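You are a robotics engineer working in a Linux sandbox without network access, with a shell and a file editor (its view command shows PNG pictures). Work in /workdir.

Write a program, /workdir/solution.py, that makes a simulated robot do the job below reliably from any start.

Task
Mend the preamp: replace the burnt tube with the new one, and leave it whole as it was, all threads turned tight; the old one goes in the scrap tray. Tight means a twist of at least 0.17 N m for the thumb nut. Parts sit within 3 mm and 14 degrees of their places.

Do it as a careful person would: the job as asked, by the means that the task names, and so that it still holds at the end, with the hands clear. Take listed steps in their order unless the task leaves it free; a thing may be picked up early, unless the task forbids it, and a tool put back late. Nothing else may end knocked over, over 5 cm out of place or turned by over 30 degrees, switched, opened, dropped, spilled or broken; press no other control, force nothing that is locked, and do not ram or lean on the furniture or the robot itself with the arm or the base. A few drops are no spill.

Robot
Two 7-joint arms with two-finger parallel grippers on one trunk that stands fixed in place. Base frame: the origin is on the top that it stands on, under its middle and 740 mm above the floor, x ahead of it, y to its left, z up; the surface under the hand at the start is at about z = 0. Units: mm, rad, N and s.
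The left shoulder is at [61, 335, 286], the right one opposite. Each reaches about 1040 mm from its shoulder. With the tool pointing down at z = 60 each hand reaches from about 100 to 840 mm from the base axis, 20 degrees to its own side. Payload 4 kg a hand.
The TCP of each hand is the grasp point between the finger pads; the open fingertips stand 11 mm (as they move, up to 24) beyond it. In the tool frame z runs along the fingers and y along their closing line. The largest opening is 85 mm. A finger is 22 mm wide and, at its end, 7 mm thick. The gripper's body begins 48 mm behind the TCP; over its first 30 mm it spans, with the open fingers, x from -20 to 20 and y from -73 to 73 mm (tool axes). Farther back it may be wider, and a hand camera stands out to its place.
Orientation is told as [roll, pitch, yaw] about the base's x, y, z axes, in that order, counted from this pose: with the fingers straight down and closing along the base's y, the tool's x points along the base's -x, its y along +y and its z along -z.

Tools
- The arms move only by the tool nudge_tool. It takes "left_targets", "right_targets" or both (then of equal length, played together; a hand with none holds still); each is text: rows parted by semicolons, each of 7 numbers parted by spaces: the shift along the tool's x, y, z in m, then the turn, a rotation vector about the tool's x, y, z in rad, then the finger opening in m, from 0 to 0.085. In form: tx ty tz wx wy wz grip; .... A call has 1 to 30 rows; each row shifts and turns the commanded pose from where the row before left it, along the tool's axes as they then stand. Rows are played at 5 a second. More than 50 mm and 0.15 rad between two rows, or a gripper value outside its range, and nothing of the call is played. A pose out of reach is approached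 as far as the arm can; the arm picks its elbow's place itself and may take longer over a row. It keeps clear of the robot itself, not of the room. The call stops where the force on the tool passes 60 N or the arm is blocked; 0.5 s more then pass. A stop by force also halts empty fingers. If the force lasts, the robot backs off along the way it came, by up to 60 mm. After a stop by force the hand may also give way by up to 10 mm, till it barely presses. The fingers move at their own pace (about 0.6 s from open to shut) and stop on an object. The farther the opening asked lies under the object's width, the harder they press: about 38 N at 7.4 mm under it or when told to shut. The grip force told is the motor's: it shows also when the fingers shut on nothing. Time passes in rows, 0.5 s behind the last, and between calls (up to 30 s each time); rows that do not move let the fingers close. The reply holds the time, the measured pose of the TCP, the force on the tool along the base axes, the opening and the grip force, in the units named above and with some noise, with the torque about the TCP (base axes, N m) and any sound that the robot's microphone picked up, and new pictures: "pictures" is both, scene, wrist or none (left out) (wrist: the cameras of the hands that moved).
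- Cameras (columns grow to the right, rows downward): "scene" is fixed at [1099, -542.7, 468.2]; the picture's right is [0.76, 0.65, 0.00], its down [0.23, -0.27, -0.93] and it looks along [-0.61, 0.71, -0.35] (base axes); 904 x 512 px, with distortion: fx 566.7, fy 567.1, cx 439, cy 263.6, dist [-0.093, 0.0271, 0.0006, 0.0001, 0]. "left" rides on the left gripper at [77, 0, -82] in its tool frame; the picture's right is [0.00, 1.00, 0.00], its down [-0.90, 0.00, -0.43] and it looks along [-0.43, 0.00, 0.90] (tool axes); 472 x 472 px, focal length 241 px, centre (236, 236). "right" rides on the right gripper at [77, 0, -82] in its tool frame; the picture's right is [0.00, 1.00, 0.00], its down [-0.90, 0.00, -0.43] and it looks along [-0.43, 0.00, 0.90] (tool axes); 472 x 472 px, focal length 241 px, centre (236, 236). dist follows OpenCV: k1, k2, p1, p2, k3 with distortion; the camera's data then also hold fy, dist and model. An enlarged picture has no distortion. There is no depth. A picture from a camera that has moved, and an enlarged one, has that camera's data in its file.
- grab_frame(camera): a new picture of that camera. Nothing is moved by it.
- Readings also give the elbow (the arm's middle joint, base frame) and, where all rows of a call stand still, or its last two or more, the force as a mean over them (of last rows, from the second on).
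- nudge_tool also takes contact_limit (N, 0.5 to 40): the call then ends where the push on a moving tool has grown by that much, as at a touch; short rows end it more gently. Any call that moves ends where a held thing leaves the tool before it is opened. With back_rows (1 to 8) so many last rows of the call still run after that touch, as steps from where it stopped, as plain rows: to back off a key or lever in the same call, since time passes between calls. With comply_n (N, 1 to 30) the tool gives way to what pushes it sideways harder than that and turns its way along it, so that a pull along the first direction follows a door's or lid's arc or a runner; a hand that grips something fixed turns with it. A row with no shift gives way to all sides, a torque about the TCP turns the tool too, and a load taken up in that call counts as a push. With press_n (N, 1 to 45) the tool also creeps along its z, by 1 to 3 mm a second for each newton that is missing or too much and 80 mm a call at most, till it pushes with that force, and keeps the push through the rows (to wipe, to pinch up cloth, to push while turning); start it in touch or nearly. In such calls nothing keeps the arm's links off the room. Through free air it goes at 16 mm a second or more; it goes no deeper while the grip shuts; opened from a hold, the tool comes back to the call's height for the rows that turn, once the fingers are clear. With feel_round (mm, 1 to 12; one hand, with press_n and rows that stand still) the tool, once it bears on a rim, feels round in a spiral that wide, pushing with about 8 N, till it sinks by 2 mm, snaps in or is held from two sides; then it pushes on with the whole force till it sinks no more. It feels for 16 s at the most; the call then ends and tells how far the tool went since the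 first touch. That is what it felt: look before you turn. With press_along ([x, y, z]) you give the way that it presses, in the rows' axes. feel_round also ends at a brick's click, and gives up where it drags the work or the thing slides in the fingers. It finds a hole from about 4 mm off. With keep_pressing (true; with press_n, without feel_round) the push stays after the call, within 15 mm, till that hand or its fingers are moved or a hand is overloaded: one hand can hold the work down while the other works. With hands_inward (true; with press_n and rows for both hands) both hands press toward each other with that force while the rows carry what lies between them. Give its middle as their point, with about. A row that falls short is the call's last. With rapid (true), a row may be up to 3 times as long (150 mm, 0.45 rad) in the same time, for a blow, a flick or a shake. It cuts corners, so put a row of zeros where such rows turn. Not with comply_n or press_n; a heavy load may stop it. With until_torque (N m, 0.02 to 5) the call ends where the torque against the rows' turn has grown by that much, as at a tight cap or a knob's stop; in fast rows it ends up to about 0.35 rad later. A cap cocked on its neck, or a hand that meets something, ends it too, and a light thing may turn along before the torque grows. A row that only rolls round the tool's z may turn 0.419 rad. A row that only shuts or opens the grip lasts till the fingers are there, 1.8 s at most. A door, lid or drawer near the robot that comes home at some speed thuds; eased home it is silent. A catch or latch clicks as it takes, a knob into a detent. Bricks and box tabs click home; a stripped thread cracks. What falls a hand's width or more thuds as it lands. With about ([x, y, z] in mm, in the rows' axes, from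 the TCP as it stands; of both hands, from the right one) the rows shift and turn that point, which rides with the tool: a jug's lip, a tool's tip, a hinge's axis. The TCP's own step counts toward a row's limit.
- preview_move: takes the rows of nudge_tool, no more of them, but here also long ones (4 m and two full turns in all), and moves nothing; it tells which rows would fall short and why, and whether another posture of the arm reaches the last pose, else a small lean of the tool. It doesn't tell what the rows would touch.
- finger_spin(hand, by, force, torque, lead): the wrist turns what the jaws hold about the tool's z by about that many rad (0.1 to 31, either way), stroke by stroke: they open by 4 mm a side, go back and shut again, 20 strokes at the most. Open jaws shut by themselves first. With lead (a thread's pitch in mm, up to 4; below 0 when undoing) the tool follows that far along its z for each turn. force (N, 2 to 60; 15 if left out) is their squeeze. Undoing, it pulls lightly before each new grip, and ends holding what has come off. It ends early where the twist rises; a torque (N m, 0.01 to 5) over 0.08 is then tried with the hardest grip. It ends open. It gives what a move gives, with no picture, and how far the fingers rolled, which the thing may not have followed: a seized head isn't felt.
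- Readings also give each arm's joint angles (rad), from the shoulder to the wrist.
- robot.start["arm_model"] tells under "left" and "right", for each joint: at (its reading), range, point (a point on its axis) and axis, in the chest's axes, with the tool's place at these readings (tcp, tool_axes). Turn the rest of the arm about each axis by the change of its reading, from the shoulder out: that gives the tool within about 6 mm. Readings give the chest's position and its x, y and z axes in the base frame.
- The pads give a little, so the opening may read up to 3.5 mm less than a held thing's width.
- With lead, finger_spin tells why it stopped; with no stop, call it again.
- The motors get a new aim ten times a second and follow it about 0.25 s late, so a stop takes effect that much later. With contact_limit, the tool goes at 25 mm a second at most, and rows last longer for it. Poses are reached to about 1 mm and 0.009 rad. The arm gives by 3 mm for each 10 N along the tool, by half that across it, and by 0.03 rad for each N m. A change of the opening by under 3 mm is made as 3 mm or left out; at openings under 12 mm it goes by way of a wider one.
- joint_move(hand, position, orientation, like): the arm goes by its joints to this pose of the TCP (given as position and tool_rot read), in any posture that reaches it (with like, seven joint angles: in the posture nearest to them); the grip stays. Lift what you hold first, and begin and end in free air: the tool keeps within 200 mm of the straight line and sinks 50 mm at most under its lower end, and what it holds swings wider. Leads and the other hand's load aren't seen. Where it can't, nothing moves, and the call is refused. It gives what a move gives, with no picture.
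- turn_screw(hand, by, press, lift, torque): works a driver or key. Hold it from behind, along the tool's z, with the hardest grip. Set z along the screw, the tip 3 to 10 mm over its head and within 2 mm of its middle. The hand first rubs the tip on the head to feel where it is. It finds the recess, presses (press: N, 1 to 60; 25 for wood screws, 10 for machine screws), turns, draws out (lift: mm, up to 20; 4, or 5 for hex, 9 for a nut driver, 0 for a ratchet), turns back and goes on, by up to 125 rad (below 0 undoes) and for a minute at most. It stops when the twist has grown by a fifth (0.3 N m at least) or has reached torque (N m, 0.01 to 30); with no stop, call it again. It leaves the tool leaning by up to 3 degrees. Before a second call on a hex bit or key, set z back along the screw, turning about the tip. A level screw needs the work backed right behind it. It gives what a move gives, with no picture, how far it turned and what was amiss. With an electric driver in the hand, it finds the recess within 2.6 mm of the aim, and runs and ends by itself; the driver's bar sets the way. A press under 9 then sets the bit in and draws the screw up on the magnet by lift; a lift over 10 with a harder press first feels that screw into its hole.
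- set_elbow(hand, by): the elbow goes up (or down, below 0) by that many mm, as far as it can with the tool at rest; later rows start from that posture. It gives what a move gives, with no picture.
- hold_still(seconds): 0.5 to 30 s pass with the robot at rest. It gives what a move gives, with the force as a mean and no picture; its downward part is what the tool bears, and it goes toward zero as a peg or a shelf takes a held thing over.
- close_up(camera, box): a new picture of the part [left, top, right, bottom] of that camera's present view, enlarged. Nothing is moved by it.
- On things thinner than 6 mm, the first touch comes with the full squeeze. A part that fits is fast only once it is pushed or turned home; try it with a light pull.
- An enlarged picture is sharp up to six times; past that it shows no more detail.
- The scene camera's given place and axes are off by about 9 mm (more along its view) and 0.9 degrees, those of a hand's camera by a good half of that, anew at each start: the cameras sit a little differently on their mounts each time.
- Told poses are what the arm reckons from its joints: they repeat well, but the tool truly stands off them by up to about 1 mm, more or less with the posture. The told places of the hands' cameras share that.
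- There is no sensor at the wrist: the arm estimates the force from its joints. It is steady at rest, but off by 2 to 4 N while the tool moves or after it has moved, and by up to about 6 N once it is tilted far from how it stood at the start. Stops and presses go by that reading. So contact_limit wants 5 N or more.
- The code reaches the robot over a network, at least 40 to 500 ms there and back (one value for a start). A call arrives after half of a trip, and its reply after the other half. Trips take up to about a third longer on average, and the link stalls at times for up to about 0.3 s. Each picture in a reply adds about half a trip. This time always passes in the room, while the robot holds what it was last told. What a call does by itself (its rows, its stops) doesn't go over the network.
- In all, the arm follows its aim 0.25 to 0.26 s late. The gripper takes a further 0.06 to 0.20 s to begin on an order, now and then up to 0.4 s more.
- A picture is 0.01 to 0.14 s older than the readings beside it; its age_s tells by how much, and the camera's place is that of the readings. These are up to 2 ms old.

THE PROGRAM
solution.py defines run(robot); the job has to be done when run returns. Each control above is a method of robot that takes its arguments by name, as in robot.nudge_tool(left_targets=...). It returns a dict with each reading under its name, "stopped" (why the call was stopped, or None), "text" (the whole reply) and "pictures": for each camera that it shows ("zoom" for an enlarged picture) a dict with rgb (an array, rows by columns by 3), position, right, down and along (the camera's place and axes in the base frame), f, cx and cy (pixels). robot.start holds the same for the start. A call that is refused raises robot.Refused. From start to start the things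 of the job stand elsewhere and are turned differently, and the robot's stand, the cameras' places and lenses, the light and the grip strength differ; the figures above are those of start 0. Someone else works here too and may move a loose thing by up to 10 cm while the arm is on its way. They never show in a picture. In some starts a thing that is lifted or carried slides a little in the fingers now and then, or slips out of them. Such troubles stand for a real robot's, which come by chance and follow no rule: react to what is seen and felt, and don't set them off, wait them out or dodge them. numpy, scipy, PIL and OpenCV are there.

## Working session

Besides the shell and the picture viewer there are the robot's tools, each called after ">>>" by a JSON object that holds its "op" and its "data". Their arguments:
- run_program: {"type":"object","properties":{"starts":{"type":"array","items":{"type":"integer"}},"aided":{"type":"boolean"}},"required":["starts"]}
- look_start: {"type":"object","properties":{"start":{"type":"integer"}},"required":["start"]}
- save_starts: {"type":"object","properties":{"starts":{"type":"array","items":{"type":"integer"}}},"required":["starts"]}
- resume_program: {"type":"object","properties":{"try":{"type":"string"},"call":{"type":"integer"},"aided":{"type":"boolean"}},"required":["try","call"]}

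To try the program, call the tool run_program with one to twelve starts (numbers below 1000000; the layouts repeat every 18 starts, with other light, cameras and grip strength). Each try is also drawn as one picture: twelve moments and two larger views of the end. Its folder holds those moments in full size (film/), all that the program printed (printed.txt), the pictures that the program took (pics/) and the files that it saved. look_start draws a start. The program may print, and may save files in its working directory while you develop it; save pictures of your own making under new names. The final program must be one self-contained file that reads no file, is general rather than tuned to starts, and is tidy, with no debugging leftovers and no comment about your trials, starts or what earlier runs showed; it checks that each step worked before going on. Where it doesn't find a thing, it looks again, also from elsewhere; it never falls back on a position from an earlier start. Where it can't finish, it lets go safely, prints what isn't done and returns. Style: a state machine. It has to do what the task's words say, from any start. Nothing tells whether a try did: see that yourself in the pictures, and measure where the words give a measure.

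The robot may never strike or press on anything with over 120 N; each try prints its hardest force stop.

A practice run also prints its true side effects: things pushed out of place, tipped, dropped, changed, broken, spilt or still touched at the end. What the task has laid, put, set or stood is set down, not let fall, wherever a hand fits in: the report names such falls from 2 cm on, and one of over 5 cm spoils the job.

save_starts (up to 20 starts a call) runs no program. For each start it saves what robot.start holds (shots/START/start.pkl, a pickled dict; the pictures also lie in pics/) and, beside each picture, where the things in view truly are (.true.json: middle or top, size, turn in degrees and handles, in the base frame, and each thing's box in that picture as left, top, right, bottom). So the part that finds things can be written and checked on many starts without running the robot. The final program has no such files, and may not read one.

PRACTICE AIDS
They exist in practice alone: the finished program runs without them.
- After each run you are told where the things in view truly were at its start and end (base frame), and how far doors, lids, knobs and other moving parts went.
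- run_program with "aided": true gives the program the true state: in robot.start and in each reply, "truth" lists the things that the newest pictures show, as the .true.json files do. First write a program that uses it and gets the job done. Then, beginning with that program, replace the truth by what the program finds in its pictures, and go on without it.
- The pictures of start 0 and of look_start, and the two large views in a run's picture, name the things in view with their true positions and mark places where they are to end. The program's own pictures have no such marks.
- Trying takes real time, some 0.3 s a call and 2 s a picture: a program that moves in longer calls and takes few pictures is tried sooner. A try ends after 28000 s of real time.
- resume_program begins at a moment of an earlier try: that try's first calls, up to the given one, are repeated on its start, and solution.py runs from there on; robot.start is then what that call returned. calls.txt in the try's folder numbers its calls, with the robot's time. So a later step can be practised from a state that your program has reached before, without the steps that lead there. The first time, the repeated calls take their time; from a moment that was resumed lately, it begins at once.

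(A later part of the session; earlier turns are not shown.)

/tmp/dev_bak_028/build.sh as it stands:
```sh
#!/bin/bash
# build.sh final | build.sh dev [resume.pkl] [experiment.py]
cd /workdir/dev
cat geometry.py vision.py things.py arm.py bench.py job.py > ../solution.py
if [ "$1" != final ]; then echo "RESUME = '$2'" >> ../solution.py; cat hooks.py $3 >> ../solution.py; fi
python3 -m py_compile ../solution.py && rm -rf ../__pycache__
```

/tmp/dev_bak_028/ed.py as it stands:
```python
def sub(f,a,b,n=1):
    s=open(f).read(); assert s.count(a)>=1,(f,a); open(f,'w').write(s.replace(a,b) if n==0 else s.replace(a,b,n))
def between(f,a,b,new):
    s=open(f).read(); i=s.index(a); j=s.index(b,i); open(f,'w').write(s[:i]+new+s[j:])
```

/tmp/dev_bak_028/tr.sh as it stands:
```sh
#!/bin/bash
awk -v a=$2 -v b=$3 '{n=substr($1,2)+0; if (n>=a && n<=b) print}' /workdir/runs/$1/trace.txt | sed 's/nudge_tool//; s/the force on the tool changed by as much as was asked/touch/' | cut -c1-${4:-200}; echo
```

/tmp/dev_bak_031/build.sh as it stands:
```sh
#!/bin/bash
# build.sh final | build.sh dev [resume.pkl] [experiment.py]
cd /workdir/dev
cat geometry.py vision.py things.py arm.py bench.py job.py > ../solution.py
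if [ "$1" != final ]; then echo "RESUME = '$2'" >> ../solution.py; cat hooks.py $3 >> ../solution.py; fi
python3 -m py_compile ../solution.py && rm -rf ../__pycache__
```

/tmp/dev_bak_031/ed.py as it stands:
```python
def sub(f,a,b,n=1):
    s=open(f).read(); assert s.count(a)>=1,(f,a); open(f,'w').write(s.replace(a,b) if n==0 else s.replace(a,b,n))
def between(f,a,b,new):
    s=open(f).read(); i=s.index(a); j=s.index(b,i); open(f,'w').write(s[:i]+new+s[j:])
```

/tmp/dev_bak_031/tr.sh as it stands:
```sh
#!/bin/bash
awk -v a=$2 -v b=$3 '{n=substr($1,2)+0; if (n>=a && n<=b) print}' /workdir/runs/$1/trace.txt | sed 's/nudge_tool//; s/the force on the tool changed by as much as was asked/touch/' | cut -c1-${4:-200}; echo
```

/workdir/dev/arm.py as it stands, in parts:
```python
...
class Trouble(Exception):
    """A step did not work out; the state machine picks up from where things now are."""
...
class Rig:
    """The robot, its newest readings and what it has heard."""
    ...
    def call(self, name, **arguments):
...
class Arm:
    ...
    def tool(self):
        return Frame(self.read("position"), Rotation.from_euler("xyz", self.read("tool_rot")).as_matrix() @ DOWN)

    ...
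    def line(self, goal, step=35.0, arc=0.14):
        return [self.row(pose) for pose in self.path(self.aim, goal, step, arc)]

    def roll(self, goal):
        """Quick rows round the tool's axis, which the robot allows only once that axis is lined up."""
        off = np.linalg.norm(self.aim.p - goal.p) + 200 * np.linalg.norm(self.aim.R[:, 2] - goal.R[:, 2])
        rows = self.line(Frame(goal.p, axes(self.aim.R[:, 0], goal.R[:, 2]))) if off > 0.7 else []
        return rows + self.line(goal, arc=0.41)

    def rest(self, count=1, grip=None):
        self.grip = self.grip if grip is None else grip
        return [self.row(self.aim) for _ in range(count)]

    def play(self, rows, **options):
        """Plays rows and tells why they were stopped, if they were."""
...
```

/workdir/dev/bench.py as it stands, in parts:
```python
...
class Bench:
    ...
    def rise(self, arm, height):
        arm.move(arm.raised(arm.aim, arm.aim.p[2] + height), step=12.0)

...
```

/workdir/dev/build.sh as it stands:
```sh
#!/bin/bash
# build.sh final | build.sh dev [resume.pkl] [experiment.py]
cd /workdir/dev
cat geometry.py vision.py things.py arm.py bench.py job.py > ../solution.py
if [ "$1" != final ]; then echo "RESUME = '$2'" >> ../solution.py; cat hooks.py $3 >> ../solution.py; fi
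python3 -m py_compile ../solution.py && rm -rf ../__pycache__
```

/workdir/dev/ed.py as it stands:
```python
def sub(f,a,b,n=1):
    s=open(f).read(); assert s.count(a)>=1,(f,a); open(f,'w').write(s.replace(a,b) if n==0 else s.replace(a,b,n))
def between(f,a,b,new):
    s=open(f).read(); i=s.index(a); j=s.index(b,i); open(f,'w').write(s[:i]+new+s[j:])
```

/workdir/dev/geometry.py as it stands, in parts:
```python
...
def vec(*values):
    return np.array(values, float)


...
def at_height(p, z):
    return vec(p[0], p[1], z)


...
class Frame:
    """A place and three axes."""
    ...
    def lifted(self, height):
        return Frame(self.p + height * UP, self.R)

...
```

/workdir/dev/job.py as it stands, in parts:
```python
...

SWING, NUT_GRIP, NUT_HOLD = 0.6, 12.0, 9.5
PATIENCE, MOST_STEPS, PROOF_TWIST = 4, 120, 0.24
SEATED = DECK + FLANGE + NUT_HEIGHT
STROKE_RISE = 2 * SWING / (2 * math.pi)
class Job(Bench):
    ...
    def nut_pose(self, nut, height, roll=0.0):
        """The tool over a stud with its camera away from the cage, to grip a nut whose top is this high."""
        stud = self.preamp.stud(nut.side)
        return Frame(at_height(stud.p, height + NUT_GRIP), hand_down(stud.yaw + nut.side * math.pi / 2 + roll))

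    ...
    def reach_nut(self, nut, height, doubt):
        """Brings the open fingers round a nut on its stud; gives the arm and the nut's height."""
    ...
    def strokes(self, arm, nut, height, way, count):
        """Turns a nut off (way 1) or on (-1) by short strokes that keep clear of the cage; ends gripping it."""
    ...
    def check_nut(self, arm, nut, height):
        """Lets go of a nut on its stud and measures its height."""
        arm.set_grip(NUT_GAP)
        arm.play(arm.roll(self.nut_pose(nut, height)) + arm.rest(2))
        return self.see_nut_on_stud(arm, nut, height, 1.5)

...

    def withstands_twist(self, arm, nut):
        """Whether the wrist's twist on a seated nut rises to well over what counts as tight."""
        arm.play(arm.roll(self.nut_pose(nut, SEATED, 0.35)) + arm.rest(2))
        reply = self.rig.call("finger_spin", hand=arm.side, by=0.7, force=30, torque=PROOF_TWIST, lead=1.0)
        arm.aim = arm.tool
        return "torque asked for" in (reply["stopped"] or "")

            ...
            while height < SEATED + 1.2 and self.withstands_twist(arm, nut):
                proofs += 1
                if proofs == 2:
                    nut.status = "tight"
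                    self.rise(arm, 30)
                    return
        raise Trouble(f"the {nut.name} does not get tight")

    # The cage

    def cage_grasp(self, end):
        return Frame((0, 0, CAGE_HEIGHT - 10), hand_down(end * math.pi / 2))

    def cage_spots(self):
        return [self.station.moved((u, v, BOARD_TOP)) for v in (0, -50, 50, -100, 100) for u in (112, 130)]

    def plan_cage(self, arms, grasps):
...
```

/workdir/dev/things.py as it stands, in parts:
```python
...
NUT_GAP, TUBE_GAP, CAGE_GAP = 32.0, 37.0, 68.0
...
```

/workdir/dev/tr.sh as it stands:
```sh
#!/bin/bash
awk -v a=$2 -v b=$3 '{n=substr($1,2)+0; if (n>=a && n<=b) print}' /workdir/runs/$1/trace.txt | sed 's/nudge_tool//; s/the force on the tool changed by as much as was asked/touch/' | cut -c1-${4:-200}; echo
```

>>> {"op": "resume_program", "data": {"try": "030_start14", "call": 252, "aided": true}}

```text
start 14: the program ran to its end; ended at 1125 s after 191 calls; force stops 0; side effects: none; picture: runs/038_start14/film.png
truly, at the start (base frame, mm): tube cage middle [555.0, 10.0, 106.0], turned 90.0 degrees; tube middle [555.0, -15.0, 96.0], turned 90.0 degrees; tube middle [504.0, -214.0, 24.0], turned 151.0 degrees; thumb nut middle [555.0, -84.0, 73.0], turned 90.0 degrees; thumb nut middle [555.0, 104.0, 73.0], turned 90.0 degrees; burnt tube middle [555.0, 35.0, 96.0], turned 90.0 degrees; scrap tray top [560.0, 225.0, 13.0], turned 90.0 degrees; preamp leaflet middle [250.0, 20.0, 133.0], turned 90.0 degrees; tube preamp middle [527.0, 10.0, 61.0], turned 90.0 degrees; brown work board middle [560.0, 20.0, 13.0], turned 90.0 degrees
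truly, at the end (base frame, mm): tube cage middle [557.0, 5.0, 106.0], turned 89.0 degrees; tube middle [555.0, -21.0, 96.0], turned 89.0 degrees; tube middle [556.0, 29.0, 96.0], turned 90.0 degrees; thumb nut middle [554.0, -90.0, 73.0], turned 147.0 degrees; thumb nut middle [592.0, 109.0, 71.0], turned 56.0 degrees; burnt tube middle [563.0, 225.0, 28.0], turned -92.0 degrees; scrap tray top [561.0, 225.0, 13.0], turned 90.0 degrees; tube preamp middle [528.0, 5.0, 61.0], turned 89.0 degrees; brown work board middle [561.0, 20.0, 13.0], turned 90.0 degrees; preamp leaflet middle [250.0, 20.0, 133.0], turned 90.0 degrees; scrap tray middle [561.0, 225.0, 20.0], turned 90.0 degrees; teal band shirt middle [351.0, 581.0, 35.0], its own corners (two of the hem, then the upper outer ends) [[291.0, 557.0, 1.0], [341.0, 604.0, 1.0], [457.0, 571.0, 1.0], [375.0, 542.0, 1.0]], the middle of its top edge [367.0, 560.0, 77.0], 17% lying open
height 82.8027904684174
free deep  -24( 0.09  0.10 1)  -92( 0.09  0.08 3) -160( 0.10  0.07 2)  132( 0.14  0.15 3) z 89.4 g 32 -1/0.51:103 -1/0.51:74 -1/0.51:45 -1/0.51:17
seen 80.23974469169346
93 -116( 0.15  0.10 -0) -116( 0.08  0.01 -2) -116( 0.07  0.05 -2) z 92.6 g 33 -1/0.51:-117
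91.5 -117( 0.11  0.08 -0) -117( 0.11  0.05 -2) -117( 0.13 -0.01 -1) z 91.4 g 32 T2/0.02:-117
90.7 -118( 0.11  0.04 -1) -118( 0.12 -0.06 -3) -118( 0.17  0.08 -2) z 91.3 g 33 -1/0.51:-118
90 -118( 0.11  0.05 -2) -119( 0.08  0.07 -2) -119( 0.16 -0.05 -1) z 90.8 g 32 T2/0.02:-119
89.3 -154( 0.41 -0.01 -2) -171( 0.41  0.00 -1)  180( 0.24  0.00 -1) z 89.4 g 33 T2/0.00:-177
88  180( 0.31 -0.04 -1)  173( 0.23 -0.02 -1)  160( 0.40  0.15 -1) z 89.3 g 33 T2/0.00:163
86.5  160( 0.26  0.05 1)  158( 0.24  0.04 -1)  147( 0.48  0.00 -1) z 88.8 g 32 T2/0.02:148
undo  149(-0.30  0.00 2)  149(-0.43  0.05 1)  150(-0.45  0.03 1)  150(-0.38  0.04 0)
redo  145( 1.15  0.13 -2)  145( 1.13  0.11 -2)  145( 1.09  0.01 -2)  145( 1.28  0.05 -0)  145( 1.17  0.13 -2)  145( 1.11  0.08 -2)  145( 1.11  0.12 -2) T2/0.02:147 T2/0.04:147 T2/0.02:147
```

```bash
cd /workdir/dev && grep "HEARD\|stopped" ../runs/038_start14/log.txt | head; ./tr.sh 038_start14 268 500 400 | grep -v " o 3[0-9]\." | sed 's/yaw//; s/tilt//; s/{.*}//; s/ j \[.*//' | cut -c1-170
```

```text
c268 t720.5  right 30  p [555.8 -84.4  95.2]  -2.17  0.00 off [ 0.1 -0.4  0.1] 0.004 F [-3.8 -2.4 -2.5] Mz 0.12 o 24.4 g 32.3
c269 t724.5  right 10  p [555.7 -84.5  95.3]  -2.17  0.01 off [-0.  -0.5  0.4] 0.009 F [-3.  -2.5 -1.7] Mz 0.02 o 24.4 g 33.2
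c273 t730.5  right 9  p [555.3 -85.3  89.4]  -2.17  0.00 off [-0.6 -1.5  1.9] 0.008 F [-6.  -5.   0.8] Mz 0.09 o 24.4 g 33.2
c276 t735.8  right 10  p [555.5 -85.1  89.2]  -2.17  0.01 off [-0.4 -1.3  1.7] 0.010 F [-4.4 -3.2  2.9] Mz 0.09 o 24.4 g 31.1
c279 t741.1  right 10  p [555.7 -85.   89.2]  -2.16  0.01 off [-0.2 -1.2  1.7] 0.013 F [-4.2 -3.7  1.5] Mz 0.10 o 24.4 g 32.4
c282 t746.0  right 10  p [555.6 -84.9  89.4]  -2.16  0.00 off [-0.3 -1.1  1.9] 0.012 F [-4.7 -2.1  3.3] Mz 0.14 o 24.9 g 32.5
c301 t791.3  right 30  p [556.4 -83.8  92.5]  -2.18  0.00 off [ 0.5  0.  -0.5] 0.006 F [-0.3 -3.1 -1.6] Mz 0.00 o 24.9 g 33.0
c302 t801.4  right 30  p [556.1 -84.3  92.1]  -2.18  0.00 off [ 0.2 -0.5 -0.9] 0.005 F [-0.2 -2.  -1.2] Mz 0.04 o 24.9 g 33.2
c303 t811.6  right 30  p [556.1 -84.3  92.7]  -2.18  0.00 off [ 0.2 -0.5 -0.3] 0.006 F [-0.7 -2.8 -0.4] Mz 0.25 o 24.4 g 32.9
c304 t821.7  right 30  p [556.4 -84.   93.3]  -2.17  0.00 off [ 0.5 -0.2  0.3] 0.005 F [-0.9 -3.5 -1.5] Mz 0.06 o 24.9 g 32.6
c308 t827.5  right 8  p [556.6 -84.2  93. ]  -2.18  0.00 off [ 0.2 -0.3  0. ] 0.003 F [-2.2 -1.8 -0.3] Mz 0.15 o 24.9 g 32.5
c311 t832.1  right 9  p [556.6 -84.3  92.6]  -2.17  0.00 off [ 0.2 -0.4 -0.4] 0.005 F [-1.7 -0.8 -1.5] Mz 0.08 o 24.9 g 33.2
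c314 t836.7  right 9  p [556.6 -84.2  92.6]  -2.18  0.00 off [ 0.2 -0.3 -0.4] 0.003 F [ 0.3 -0.6 -1.6] Mz 0.07 o 24.9 g 32.6
c321 t850.8  right 9  p [557.2 -83.8  91.6]  -2.18  0.00 off [0.8 0.1 0.1] 0.004 F [-2.3  0.  -0.5] Mz 0.11 o 24.9 g 32.7
c324 t856.0  right 10  p [557.3 -83.7  91.3]  -2.18  0.00 off [ 0.9  0.2 -0.2] 0.005 F [-2.9 -1.8 -2.2] Mz 0.11 o 24.9 g 32.7
c327 t860.9  right 10  p [557.5 -83.6  91.4]  -2.18  0.00 off [ 1.1  0.3 -0.1] 0.004 F [-1.8 -0.7 -1.1] Mz 0.13 o 24.9 g 32.2
c334 t880.9  right 8  p [557.9 -83.8  91. ]  -2.18  0.00 off [1.6 0.1 0.3] 0.008 F [ 0.2 -2.7 -1. ] Mz 0.11 o 24.9 g 32.6
c337 t885.8  right 10  p [557.4 -83.9  90.9]  -2.18  0.00 off [ 1.1 -0.   0.2] 0.007 F [-0.5 -3.  -2.7] Mz 0.12 o 24.9 g 32.8
c340 t890.9  right 10  p [557.5 -84.2  91.3]  -2.18  0.00 off [ 1.2 -0.3  0.6] 0.004 F [ 0.4 -3.8 -1.9] Mz 0.17 o 24.9 g 33.2
c347 t905.1  right 9  p [557.7 -84.3  90.8]  -2.17  0.00 off [ 1.4 -0.4  0.8] 0.003 F [-0.7 -1.6 -2.3] Mz 0.11 o 24.9 g 32.4
c350 t910.0  right 10  p [557.5 -84.6  90.4]  -2.17  0.00 off [ 1.2 -0.7  0.4] 0.004 F [-1.7 -2.9 -1.9] Mz 0.08 o 24.9 g 32.4
c353 t915.0  right 10  p [557.5 -84.6  90.8]  -2.18  0.00 off [ 1.2 -0.7  0.8] 0.005 F [-0.9 -2.8 -0.8] Mz 0.16 o 24.9 g 32.2
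c360 t934.7  right 8  p [557.9 -84.4  88.9]  -2.17  0.00 off [ 1.6 -0.5 -0.4] 0.007 F [-0.6 -4.4 -1.6] Mz 0.41 o 24.9 g 32.9
c363 t939.9  right 10  p [558.  -84.8  89. ]  -2.17  0.00 off [ 1.7 -0.9 -0.3] 0.009 F [-0.6 -1.6 -1. ] Mz 0.41 o 24.9 g 32.7
c366 t945.0  right 10  p [559.5 -81.9  89.4]  -2.17  0.01 off [3.2 2.  0.1] 0.018 F [ 2.8  1.7 -0.9] Mz 0.24 o 24.4 g 32.8
c373 t964.9  right 8  p [559.4 -82.3  89.1]  -2.17  0.01 off [3.  1.6 1.1] 0.013 F [ 1.4  1.4 -0.9] Mz 0.31 o 24.4 g 33.4
c376 t970.5  right 10  p [557.9 -84.6  89. ]  -2.17  0.00 off [ 1.5 -0.7  1. ] 0.005 F [-0.7 -1.3 -1.1] Mz 0.23 o 24.9 g 32.5
c379 t975.4  right 10  p [560.4 -81.2  89.3]  -2.16  0.02 off [4.  2.7 1.3] 0.023 F [ 3.   1.7 -1.1] Mz 0.40 o 24.4 g 33.1
c386 t995.5  right 8  p [559.2 -83.2  88.8]  -2.16  0.01 off [2.8 0.7 2.3] 0.014 F [ 1.2 -1.4  0.8] Mz 0.26 o 24.9 g 31.1
c389 t1000.8  right 10  p [560.  -82.5  88.9]  -2.17  0.01 off [3.6 1.4 2.4] 0.011 F [ 4.   0.4 -0.6] Mz 0.24 o 24.4 g 32.4
c392 t1006.3  right 10  p [559.9 -82.6  88.8]  -2.16  0.01 off [3.5 1.3 2.3] 0.016 F [ 2.5  1.1 -0.8] Mz 0.48 o 24.9 g 32.3
c399 t1027.4  right 10  p [554.9 -84.9  88.7]  -0.99  0.00 off [-1.4 -1.   0.7] 0.009 F [-5.9 -1.8  1.7] Mz -0.30 o 24.9 g 33.0
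c402 t1032.9  right 10  p [556.8 -87.8  88.9]  -0.99  0.00 off [ 0.5 -3.9  0.9] 0.013 F [-2.3 -5.8  0.6] Mz -0.43 o 24.9 g 32.7
c405 t1038.8  right 10  p [556.6 -87.4  88.8]  -0.99  0.01 off [ 0.3 -3.5  0.8] 0.021 F [-3.2 -6.3  1. ] Mz -0.45 o 24.9 g 32.9
c408 t1044.2  right 10  p [556.2 -86.8  88.8]  -1.00  0.01 off [-0.1 -2.9  0.8] 0.021 F [-3.4 -5.1  0.1] Mz -0.38 o 24.9 g 33.0
c411 t1048.8  right 8  p [558.7 -81.4  89. ]  -2.13  0.03 off [2.4 2.5 1. ] 0.052 F [ 1.3  0.9 -2.3] Mz 1.15 o 24.9 g 32.7
c414 t1053.7  right 10  p [557.7 -81.8  89.2]  -2.13  0.03 off [1.4 2.1 1.2] 0.055 F [-1.6  0.7 -2.3] Mz 1.13 o 24.9 g 32.5
c417 t1058.9  right 10  p [558.2 -81.6  89.2]  -2.13  0.03 off [1.9 2.3 1.2] 0.057 F [-0.1  1.8 -1.9] Mz 1.09 o 24.9 g 32.5
c420 t1064.0  right 10  p [558.2 -82.1  89. ]  -2.13  0.02 off [1.9 1.8 1. ] 0.054 F [ 2.4  1.1 -0.2] Mz 1.28 o 24.9 g 32.6
c423 t1068.8  right 10  p [557.7 -82.1  89.2]  -2.13  0.03 off [1.4 1.8 1.2] 0.054 F [-0.8  2.5 -1.5] Mz 1.17 o 24.9 g 32.5
c426 t1073.8  right 10  p [558.  -81.6  89.3]  -2.13  0.04 off [1.7 2.3 1.3] 0.061 F [ 0.5  1.3 -2.1] Mz 1.11 o 24.9 g 32.3
c429 t1079.0  right 10  p [558.  -82.1  89. ]  -2.13  0.03 off [1.7 1.8 1. ] 0.053 F [-1.  -0.4 -2.1] Mz 1.11 o 24.9 g 33.2
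```

```bash
cd /workdir/dev && cat > e33.py <<'E'
def experiment(job):
    nut = [n for n in job.nuts if n.status == 'threaded'][0]
    arm, height = job.reach_nut(nut, nut.frame.p[2], 1.5)
    def yaw():
        t = job.rig.call('grab_frame', camera=arm.side)['truth']
        x = min((x for x in t if x['name'] == 'thumb nut'), key=lambda x: np.linalg.norm(vec(*x['centre']) - arm.tool.p))
        return x['yaw']
    def spin(z, T, by=0.4):
        arm.play(arm.rest(1, NUT_GAP) + arm.line(Frame(at_height(arm.aim.p, SEATED + NUT_GRIP), arm.aim.R)) + arm.roll(job.nut_pose(nut, SEATED, 0.6)) + arm.line(job.nut_pose(nut, z - NUT_GRIP, 0.6)) + arm.rest(2))
        p = arm.tool.p
        r = job.rig.call("finger_spin", hand=arm.side, by=by, force=30, torque=T, lead=1.0)
        arm.aim = arm.tool
        return '%s%s/%.2f:%.0f[%.1f %.1f]' % ('T' if 'torque asked' in (r['stopped'] or '') else 'r' if r['stopped'] else '-', r.get('strokes'), r.get('fingers rolled', -1), yaw(), np.hypot(*(arm.tool.p - p)[:2]), arm.tool.p[2])
    while height > SEATED + 2.5:
        height = job.check_nut(arm, nut, job.strokes(arm, nut, height, -1, min(12, int((height - SEATED - 2) / STROKE_RISE) + 1)))
    print('height', height)
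    print('free deep', *[spin(87.5, 0.26) for k in range(5)])
    job.check_nut(arm, nut, SEATED + 1.5)
    job.strokes(arm, nut, SEATED, -1, 15)
    h = job.check_nut(arm, nut, SEATED); print('seen', h, yaw(), job.preamp.frame.p)
    for T in (0.2, 0.24, 0.28, 0.32, 0.36, 0.42):
        print(T, *[spin(87.5, T) for k in range(4)])
        job.check_nut(arm, nut, SEATED)
    print(job.preamp.frame.p)
E
./build.sh dev /workdir/runs/030_start14/s0252.pkl e33.py
```

```text
(no output)
```

>>> {"op": "resume_program", "data": {"try": "030_start14", "call": 252, "aided": true}}

```text
start 14: the program ran to its end; ended at 1187 s after 137 calls; force stops 0; side effects: none; picture: runs/039_start14/film.png
truly, at the start (base frame, mm): tube cage middle [555.0, 10.0, 106.0], turned 90.0 degrees; tube middle [555.0, -15.0, 96.0], turned 90.0 degrees; tube middle [504.0, -214.0, 24.0], turned 151.0 degrees; thumb nut middle [555.0, -84.0, 73.0], turned 90.0 degrees; thumb nut middle [555.0, 104.0, 73.0], turned 90.0 degrees; burnt tube middle [555.0, 35.0, 96.0], turned 90.0 degrees; scrap tray top [560.0, 225.0, 13.0], turned 90.0 degrees; preamp leaflet middle [250.0, 20.0, 133.0], turned 90.0 degrees; tube preamp middle [527.0, 10.0, 61.0], turned 90.0 degrees; brown work board middle [560.0, 20.0, 13.0], turned 90.0 degrees
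truly, at the end (base frame, mm): tube cage middle [558.0, 7.0, 106.0], turned 90.0 degrees; tube middle [558.0, -17.0, 96.0], turned 90.0 degrees; tube middle [558.0, 33.0, 96.0], turned 91.0 degrees; thumb nut middle [558.0, -86.0, 73.0], turned -146.0 degrees; thumb nut middle [592.0, 116.0, 71.0], turned 58.0 degrees; burnt tube middle [563.0, 225.0, 28.0], turned -92.0 degrees; scrap tray top [560.0, 225.0, 13.0], turned 90.0 degrees; tube preamp middle [530.0, 8.0, 61.0], turned 90.0 degrees; brown work board middle [560.0, 20.0, 13.0], turned 90.0 degrees; preamp leaflet middle [250.0, 20.0, 133.0], turned 90.0 degrees; scrap tray middle [560.0, 225.0, 20.0], turned 90.0 degrees; teal band shirt middle [351.0, 581.0, 35.0], its own corners (two of the hem, then the upper outer ends) [[291.0, 557.0, 1.0], [341.0, 604.0, 1.0], [457.0, 571.0, 1.0], [375.0, 542.0, 1.0]], the middle of its top edge [367.0, 560.0, 77.0], 17% lying open
height 82.79315877733565
free deep -1/0.40:21[1.4 89.0] -1/0.40:-1[1.4 89.0] -1/0.40:-24[0.2 89.0] -1/0.40:-47[0.8 89.0] -1/0.40:-70[0.9 88.9]
seen 81.16263157625026 -115.0 [557.7   9.2   0. ]
0.2 -1/0.40:-137[0.9 89.0] T2/0.02:-138[0.4 89.0] T2/0.02:-137[1.2 88.6] T2/0.02:-138[0.2 89.0]
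0.24 T2/0.02:-142[0.6 88.9] T2/0.02:-142[0.6 88.9] T2/0.02:-141[0.4 88.8] T2/0.02:-141[0.5 88.7]
0.28 T2/0.02:-142[0.8 88.9] T2/0.02:-142[0.1 88.9] T2/0.02:-142[0.9 88.9] T2/0.02:-141[1.0 89.0]
0.32 T2/0.02:-145[1.2 89.0] T2/0.10:-142[0.6 88.9] T2/0.10:-143[0.6 88.8] T2/0.02:-144[0.6 88.7]
0.36 T2/0.17:-145[0.6 89.0] T2/0.10:-143[0.8 88.9] T2/0.02:-144[0.5 88.9] T2/0.10:-143[0.5 88.9]
0.42 T2/0.16:-145[0.7 88.9] T2/0.10:-145[0.4 88.8] T2/0.17:-145[0.9 89.2] T2/0.26:-146[0.9 88.9]
[559.8   7.1   0. ]
```

```bash
cd /workdir/dev && python3 - <<'E'
from ed import *
between('job.py','    def withstands_twist(self, arm, nut):','    # The cage','''    def tighten(self, arm, nut):
        """Pulls a seated nut up with the fingertips right down on the flange, where they bear best.

        Tells whether the wrist's twist has twice risen to well over what counts as tight.
        """
        proofs, start = 0, self.nut_pose(nut, SEATED, SWING)
        for _ in range(5):
            arm.play(arm.roll(start) + arm.line(start.lifted(-NUT_SINK)) + arm.rest(2))
            reply = self.rig.call("finger_spin", hand=arm.side, by=0.4, force=30, torque=PROOF_TWIST, lead=1.0)
            arm.aim = arm.tool
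            proofs += "torque asked for" in (reply["stopped"] or "")
            if proofs == 2:
                return True
        return False

    def screw_nut(self, nut):
        arm, height = self.reach_nut(nut, nut.frame.p[2], 1.5)
        for _ in range(8):
            count = int(np.clip(math.ceil((height - SEATED) / STROKE_RISE) + 7, 6, 12))
            height = self.check_nut(arm, nut, self.strokes(arm, nut, height, -1, count))
            if height < SEATED + 0.7 and self.tighten(arm, nut):
                nut.status = "tight"
                self.rise(arm, 35)
                return
        raise Trouble(f"the {nut.name} does not get tight")

''')
sub('job.py','''SWING, NUT_GRIP, NUT_HOLD = 0.6, 12.0, 9.5
PATIENCE, MOST_STEPS, PROOF_TWIST = 4, 120, 0.24''','''SWING, NUT_GRIP, NUT_HOLD, NUT_SINK = 0.6, 12.0, 9.5, 5.5
PATIENCE, MOST_STEPS, PROOF_TWIST = 4, 120, 0.34''')
E
cd ../runs; for d in 030_* 031_*; do grep "see_nut_on_stud [01]" $d/log.txt | sed 's/.* \([0-9.]*\) *\]/\1/' | awk '$1<82{printf "%.1f ",$1}END{print ""}'; done
```

```text
81.0 81.0 0.0 81.8 80.1 0.0 81.3 80.2 80.1 
80.5 80.4 81.7 80.5 0.0 80.2 80.3 
80.9 81.0 0.0 81.7 80.4 0.0 80.1 79.9 79.7 
81.2 80.8 0.0 0.0 81.5 81.4 80.0 80.0 
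80.8 80.7 0.0 82.0 80.4 81.6 0.0 
80.8 80.7 81.7 80.3 81.9 80.6 
81.0 81.0 81.0 
81.0 80.7 0.0 0.0 81.3 80.3 79.8 80.9 
80.8 80.7 81.2 80.4 80.0 81.6 80.1 
81.0 0.0 80.5 81.3 80.5 80.3 80.8 
80.8 80.6 0.0 81.3 81.4 80.1 79.8 
81.1 80.8 81.1 0.0 80.2 81.1 80.4 79.7 
80.9 80.8 81.4 80.3 80.1 81.0 
80.7 0.0 80.8 81.7 80.2 81.0 
80.8 80.9 81.5 80.1 0.0 0.0 81.1 
0.0 80.7 0.0 81.4 80.2 80.0 82.0 0.0 
80.9 80.7 0.0 0.0 81.5 80.4 80.2 80.9 
80.8 80.9 0.0 0.0 80.7 81.4 0.0 0.0 79.9 79.9 80.0 79.9 79.9 80.0 79.5 79.8 
80.9 80.8 0.0 0.0 0.0 81.2 
80.8 80.5 0.0 81.7 80.2 0.0 81.0 
80.8 80.7 80.9 81.3 80.0 0.0 
80.7 0.0 80.7 81.6 80.5 80.2 0.0 80.9 
80.9 80.8 0.0 81.2 81.1 81.2 80.3 79.7 
81.0 0.0 81.0 82.0 79.0 78.9 80.1 78.6 78.0 78.8 77.7 78.1 77.8 77.8 80.5 78.2 80.1 0.0 79.2 78.0 79.6 
```

```bash
cd /workdir/dev && python3 - <<'E'
from ed import *
sub('job.py','height < SEATED + 0.7 and self.tighten','height < SEATED + 1.2 and self.tighten')
E
cat > e34.py <<'E'
PATIENCE = 2
_c2 = Rig.call
def _call_y(self, name, **k):
    def yaw():
        a = self.arms[k['hand'] == 'left']
        t = _c2(self, 'grab_frame', camera=a.side).get('truth') or []
        xs = [x for x in t if x['name'] == 'thumb nut']
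        return min(xs, key=lambda x: np.linalg.norm(vec(*x['centre']) - a.tool.p))['yaw'] if xs else None
    y = yaw() if name == 'finger_spin' else 0
    r = _c2(self, name, **k)
    if name == 'finger_spin':
        print('%s%s/%.2f %s>%s z%.1f' % ('T' if 'torque asked' in (r['stopped'] or '') else 'r' if r['stopped'] else '-', r.get('strokes'), r.get('fingers rolled', -1), y, yaw(), r[k['hand'] + '_position'][2]), end='; ')
    return r
Rig.call = _call_y
E
./build.sh dev "" e34.py
```

```text
(no output)
```

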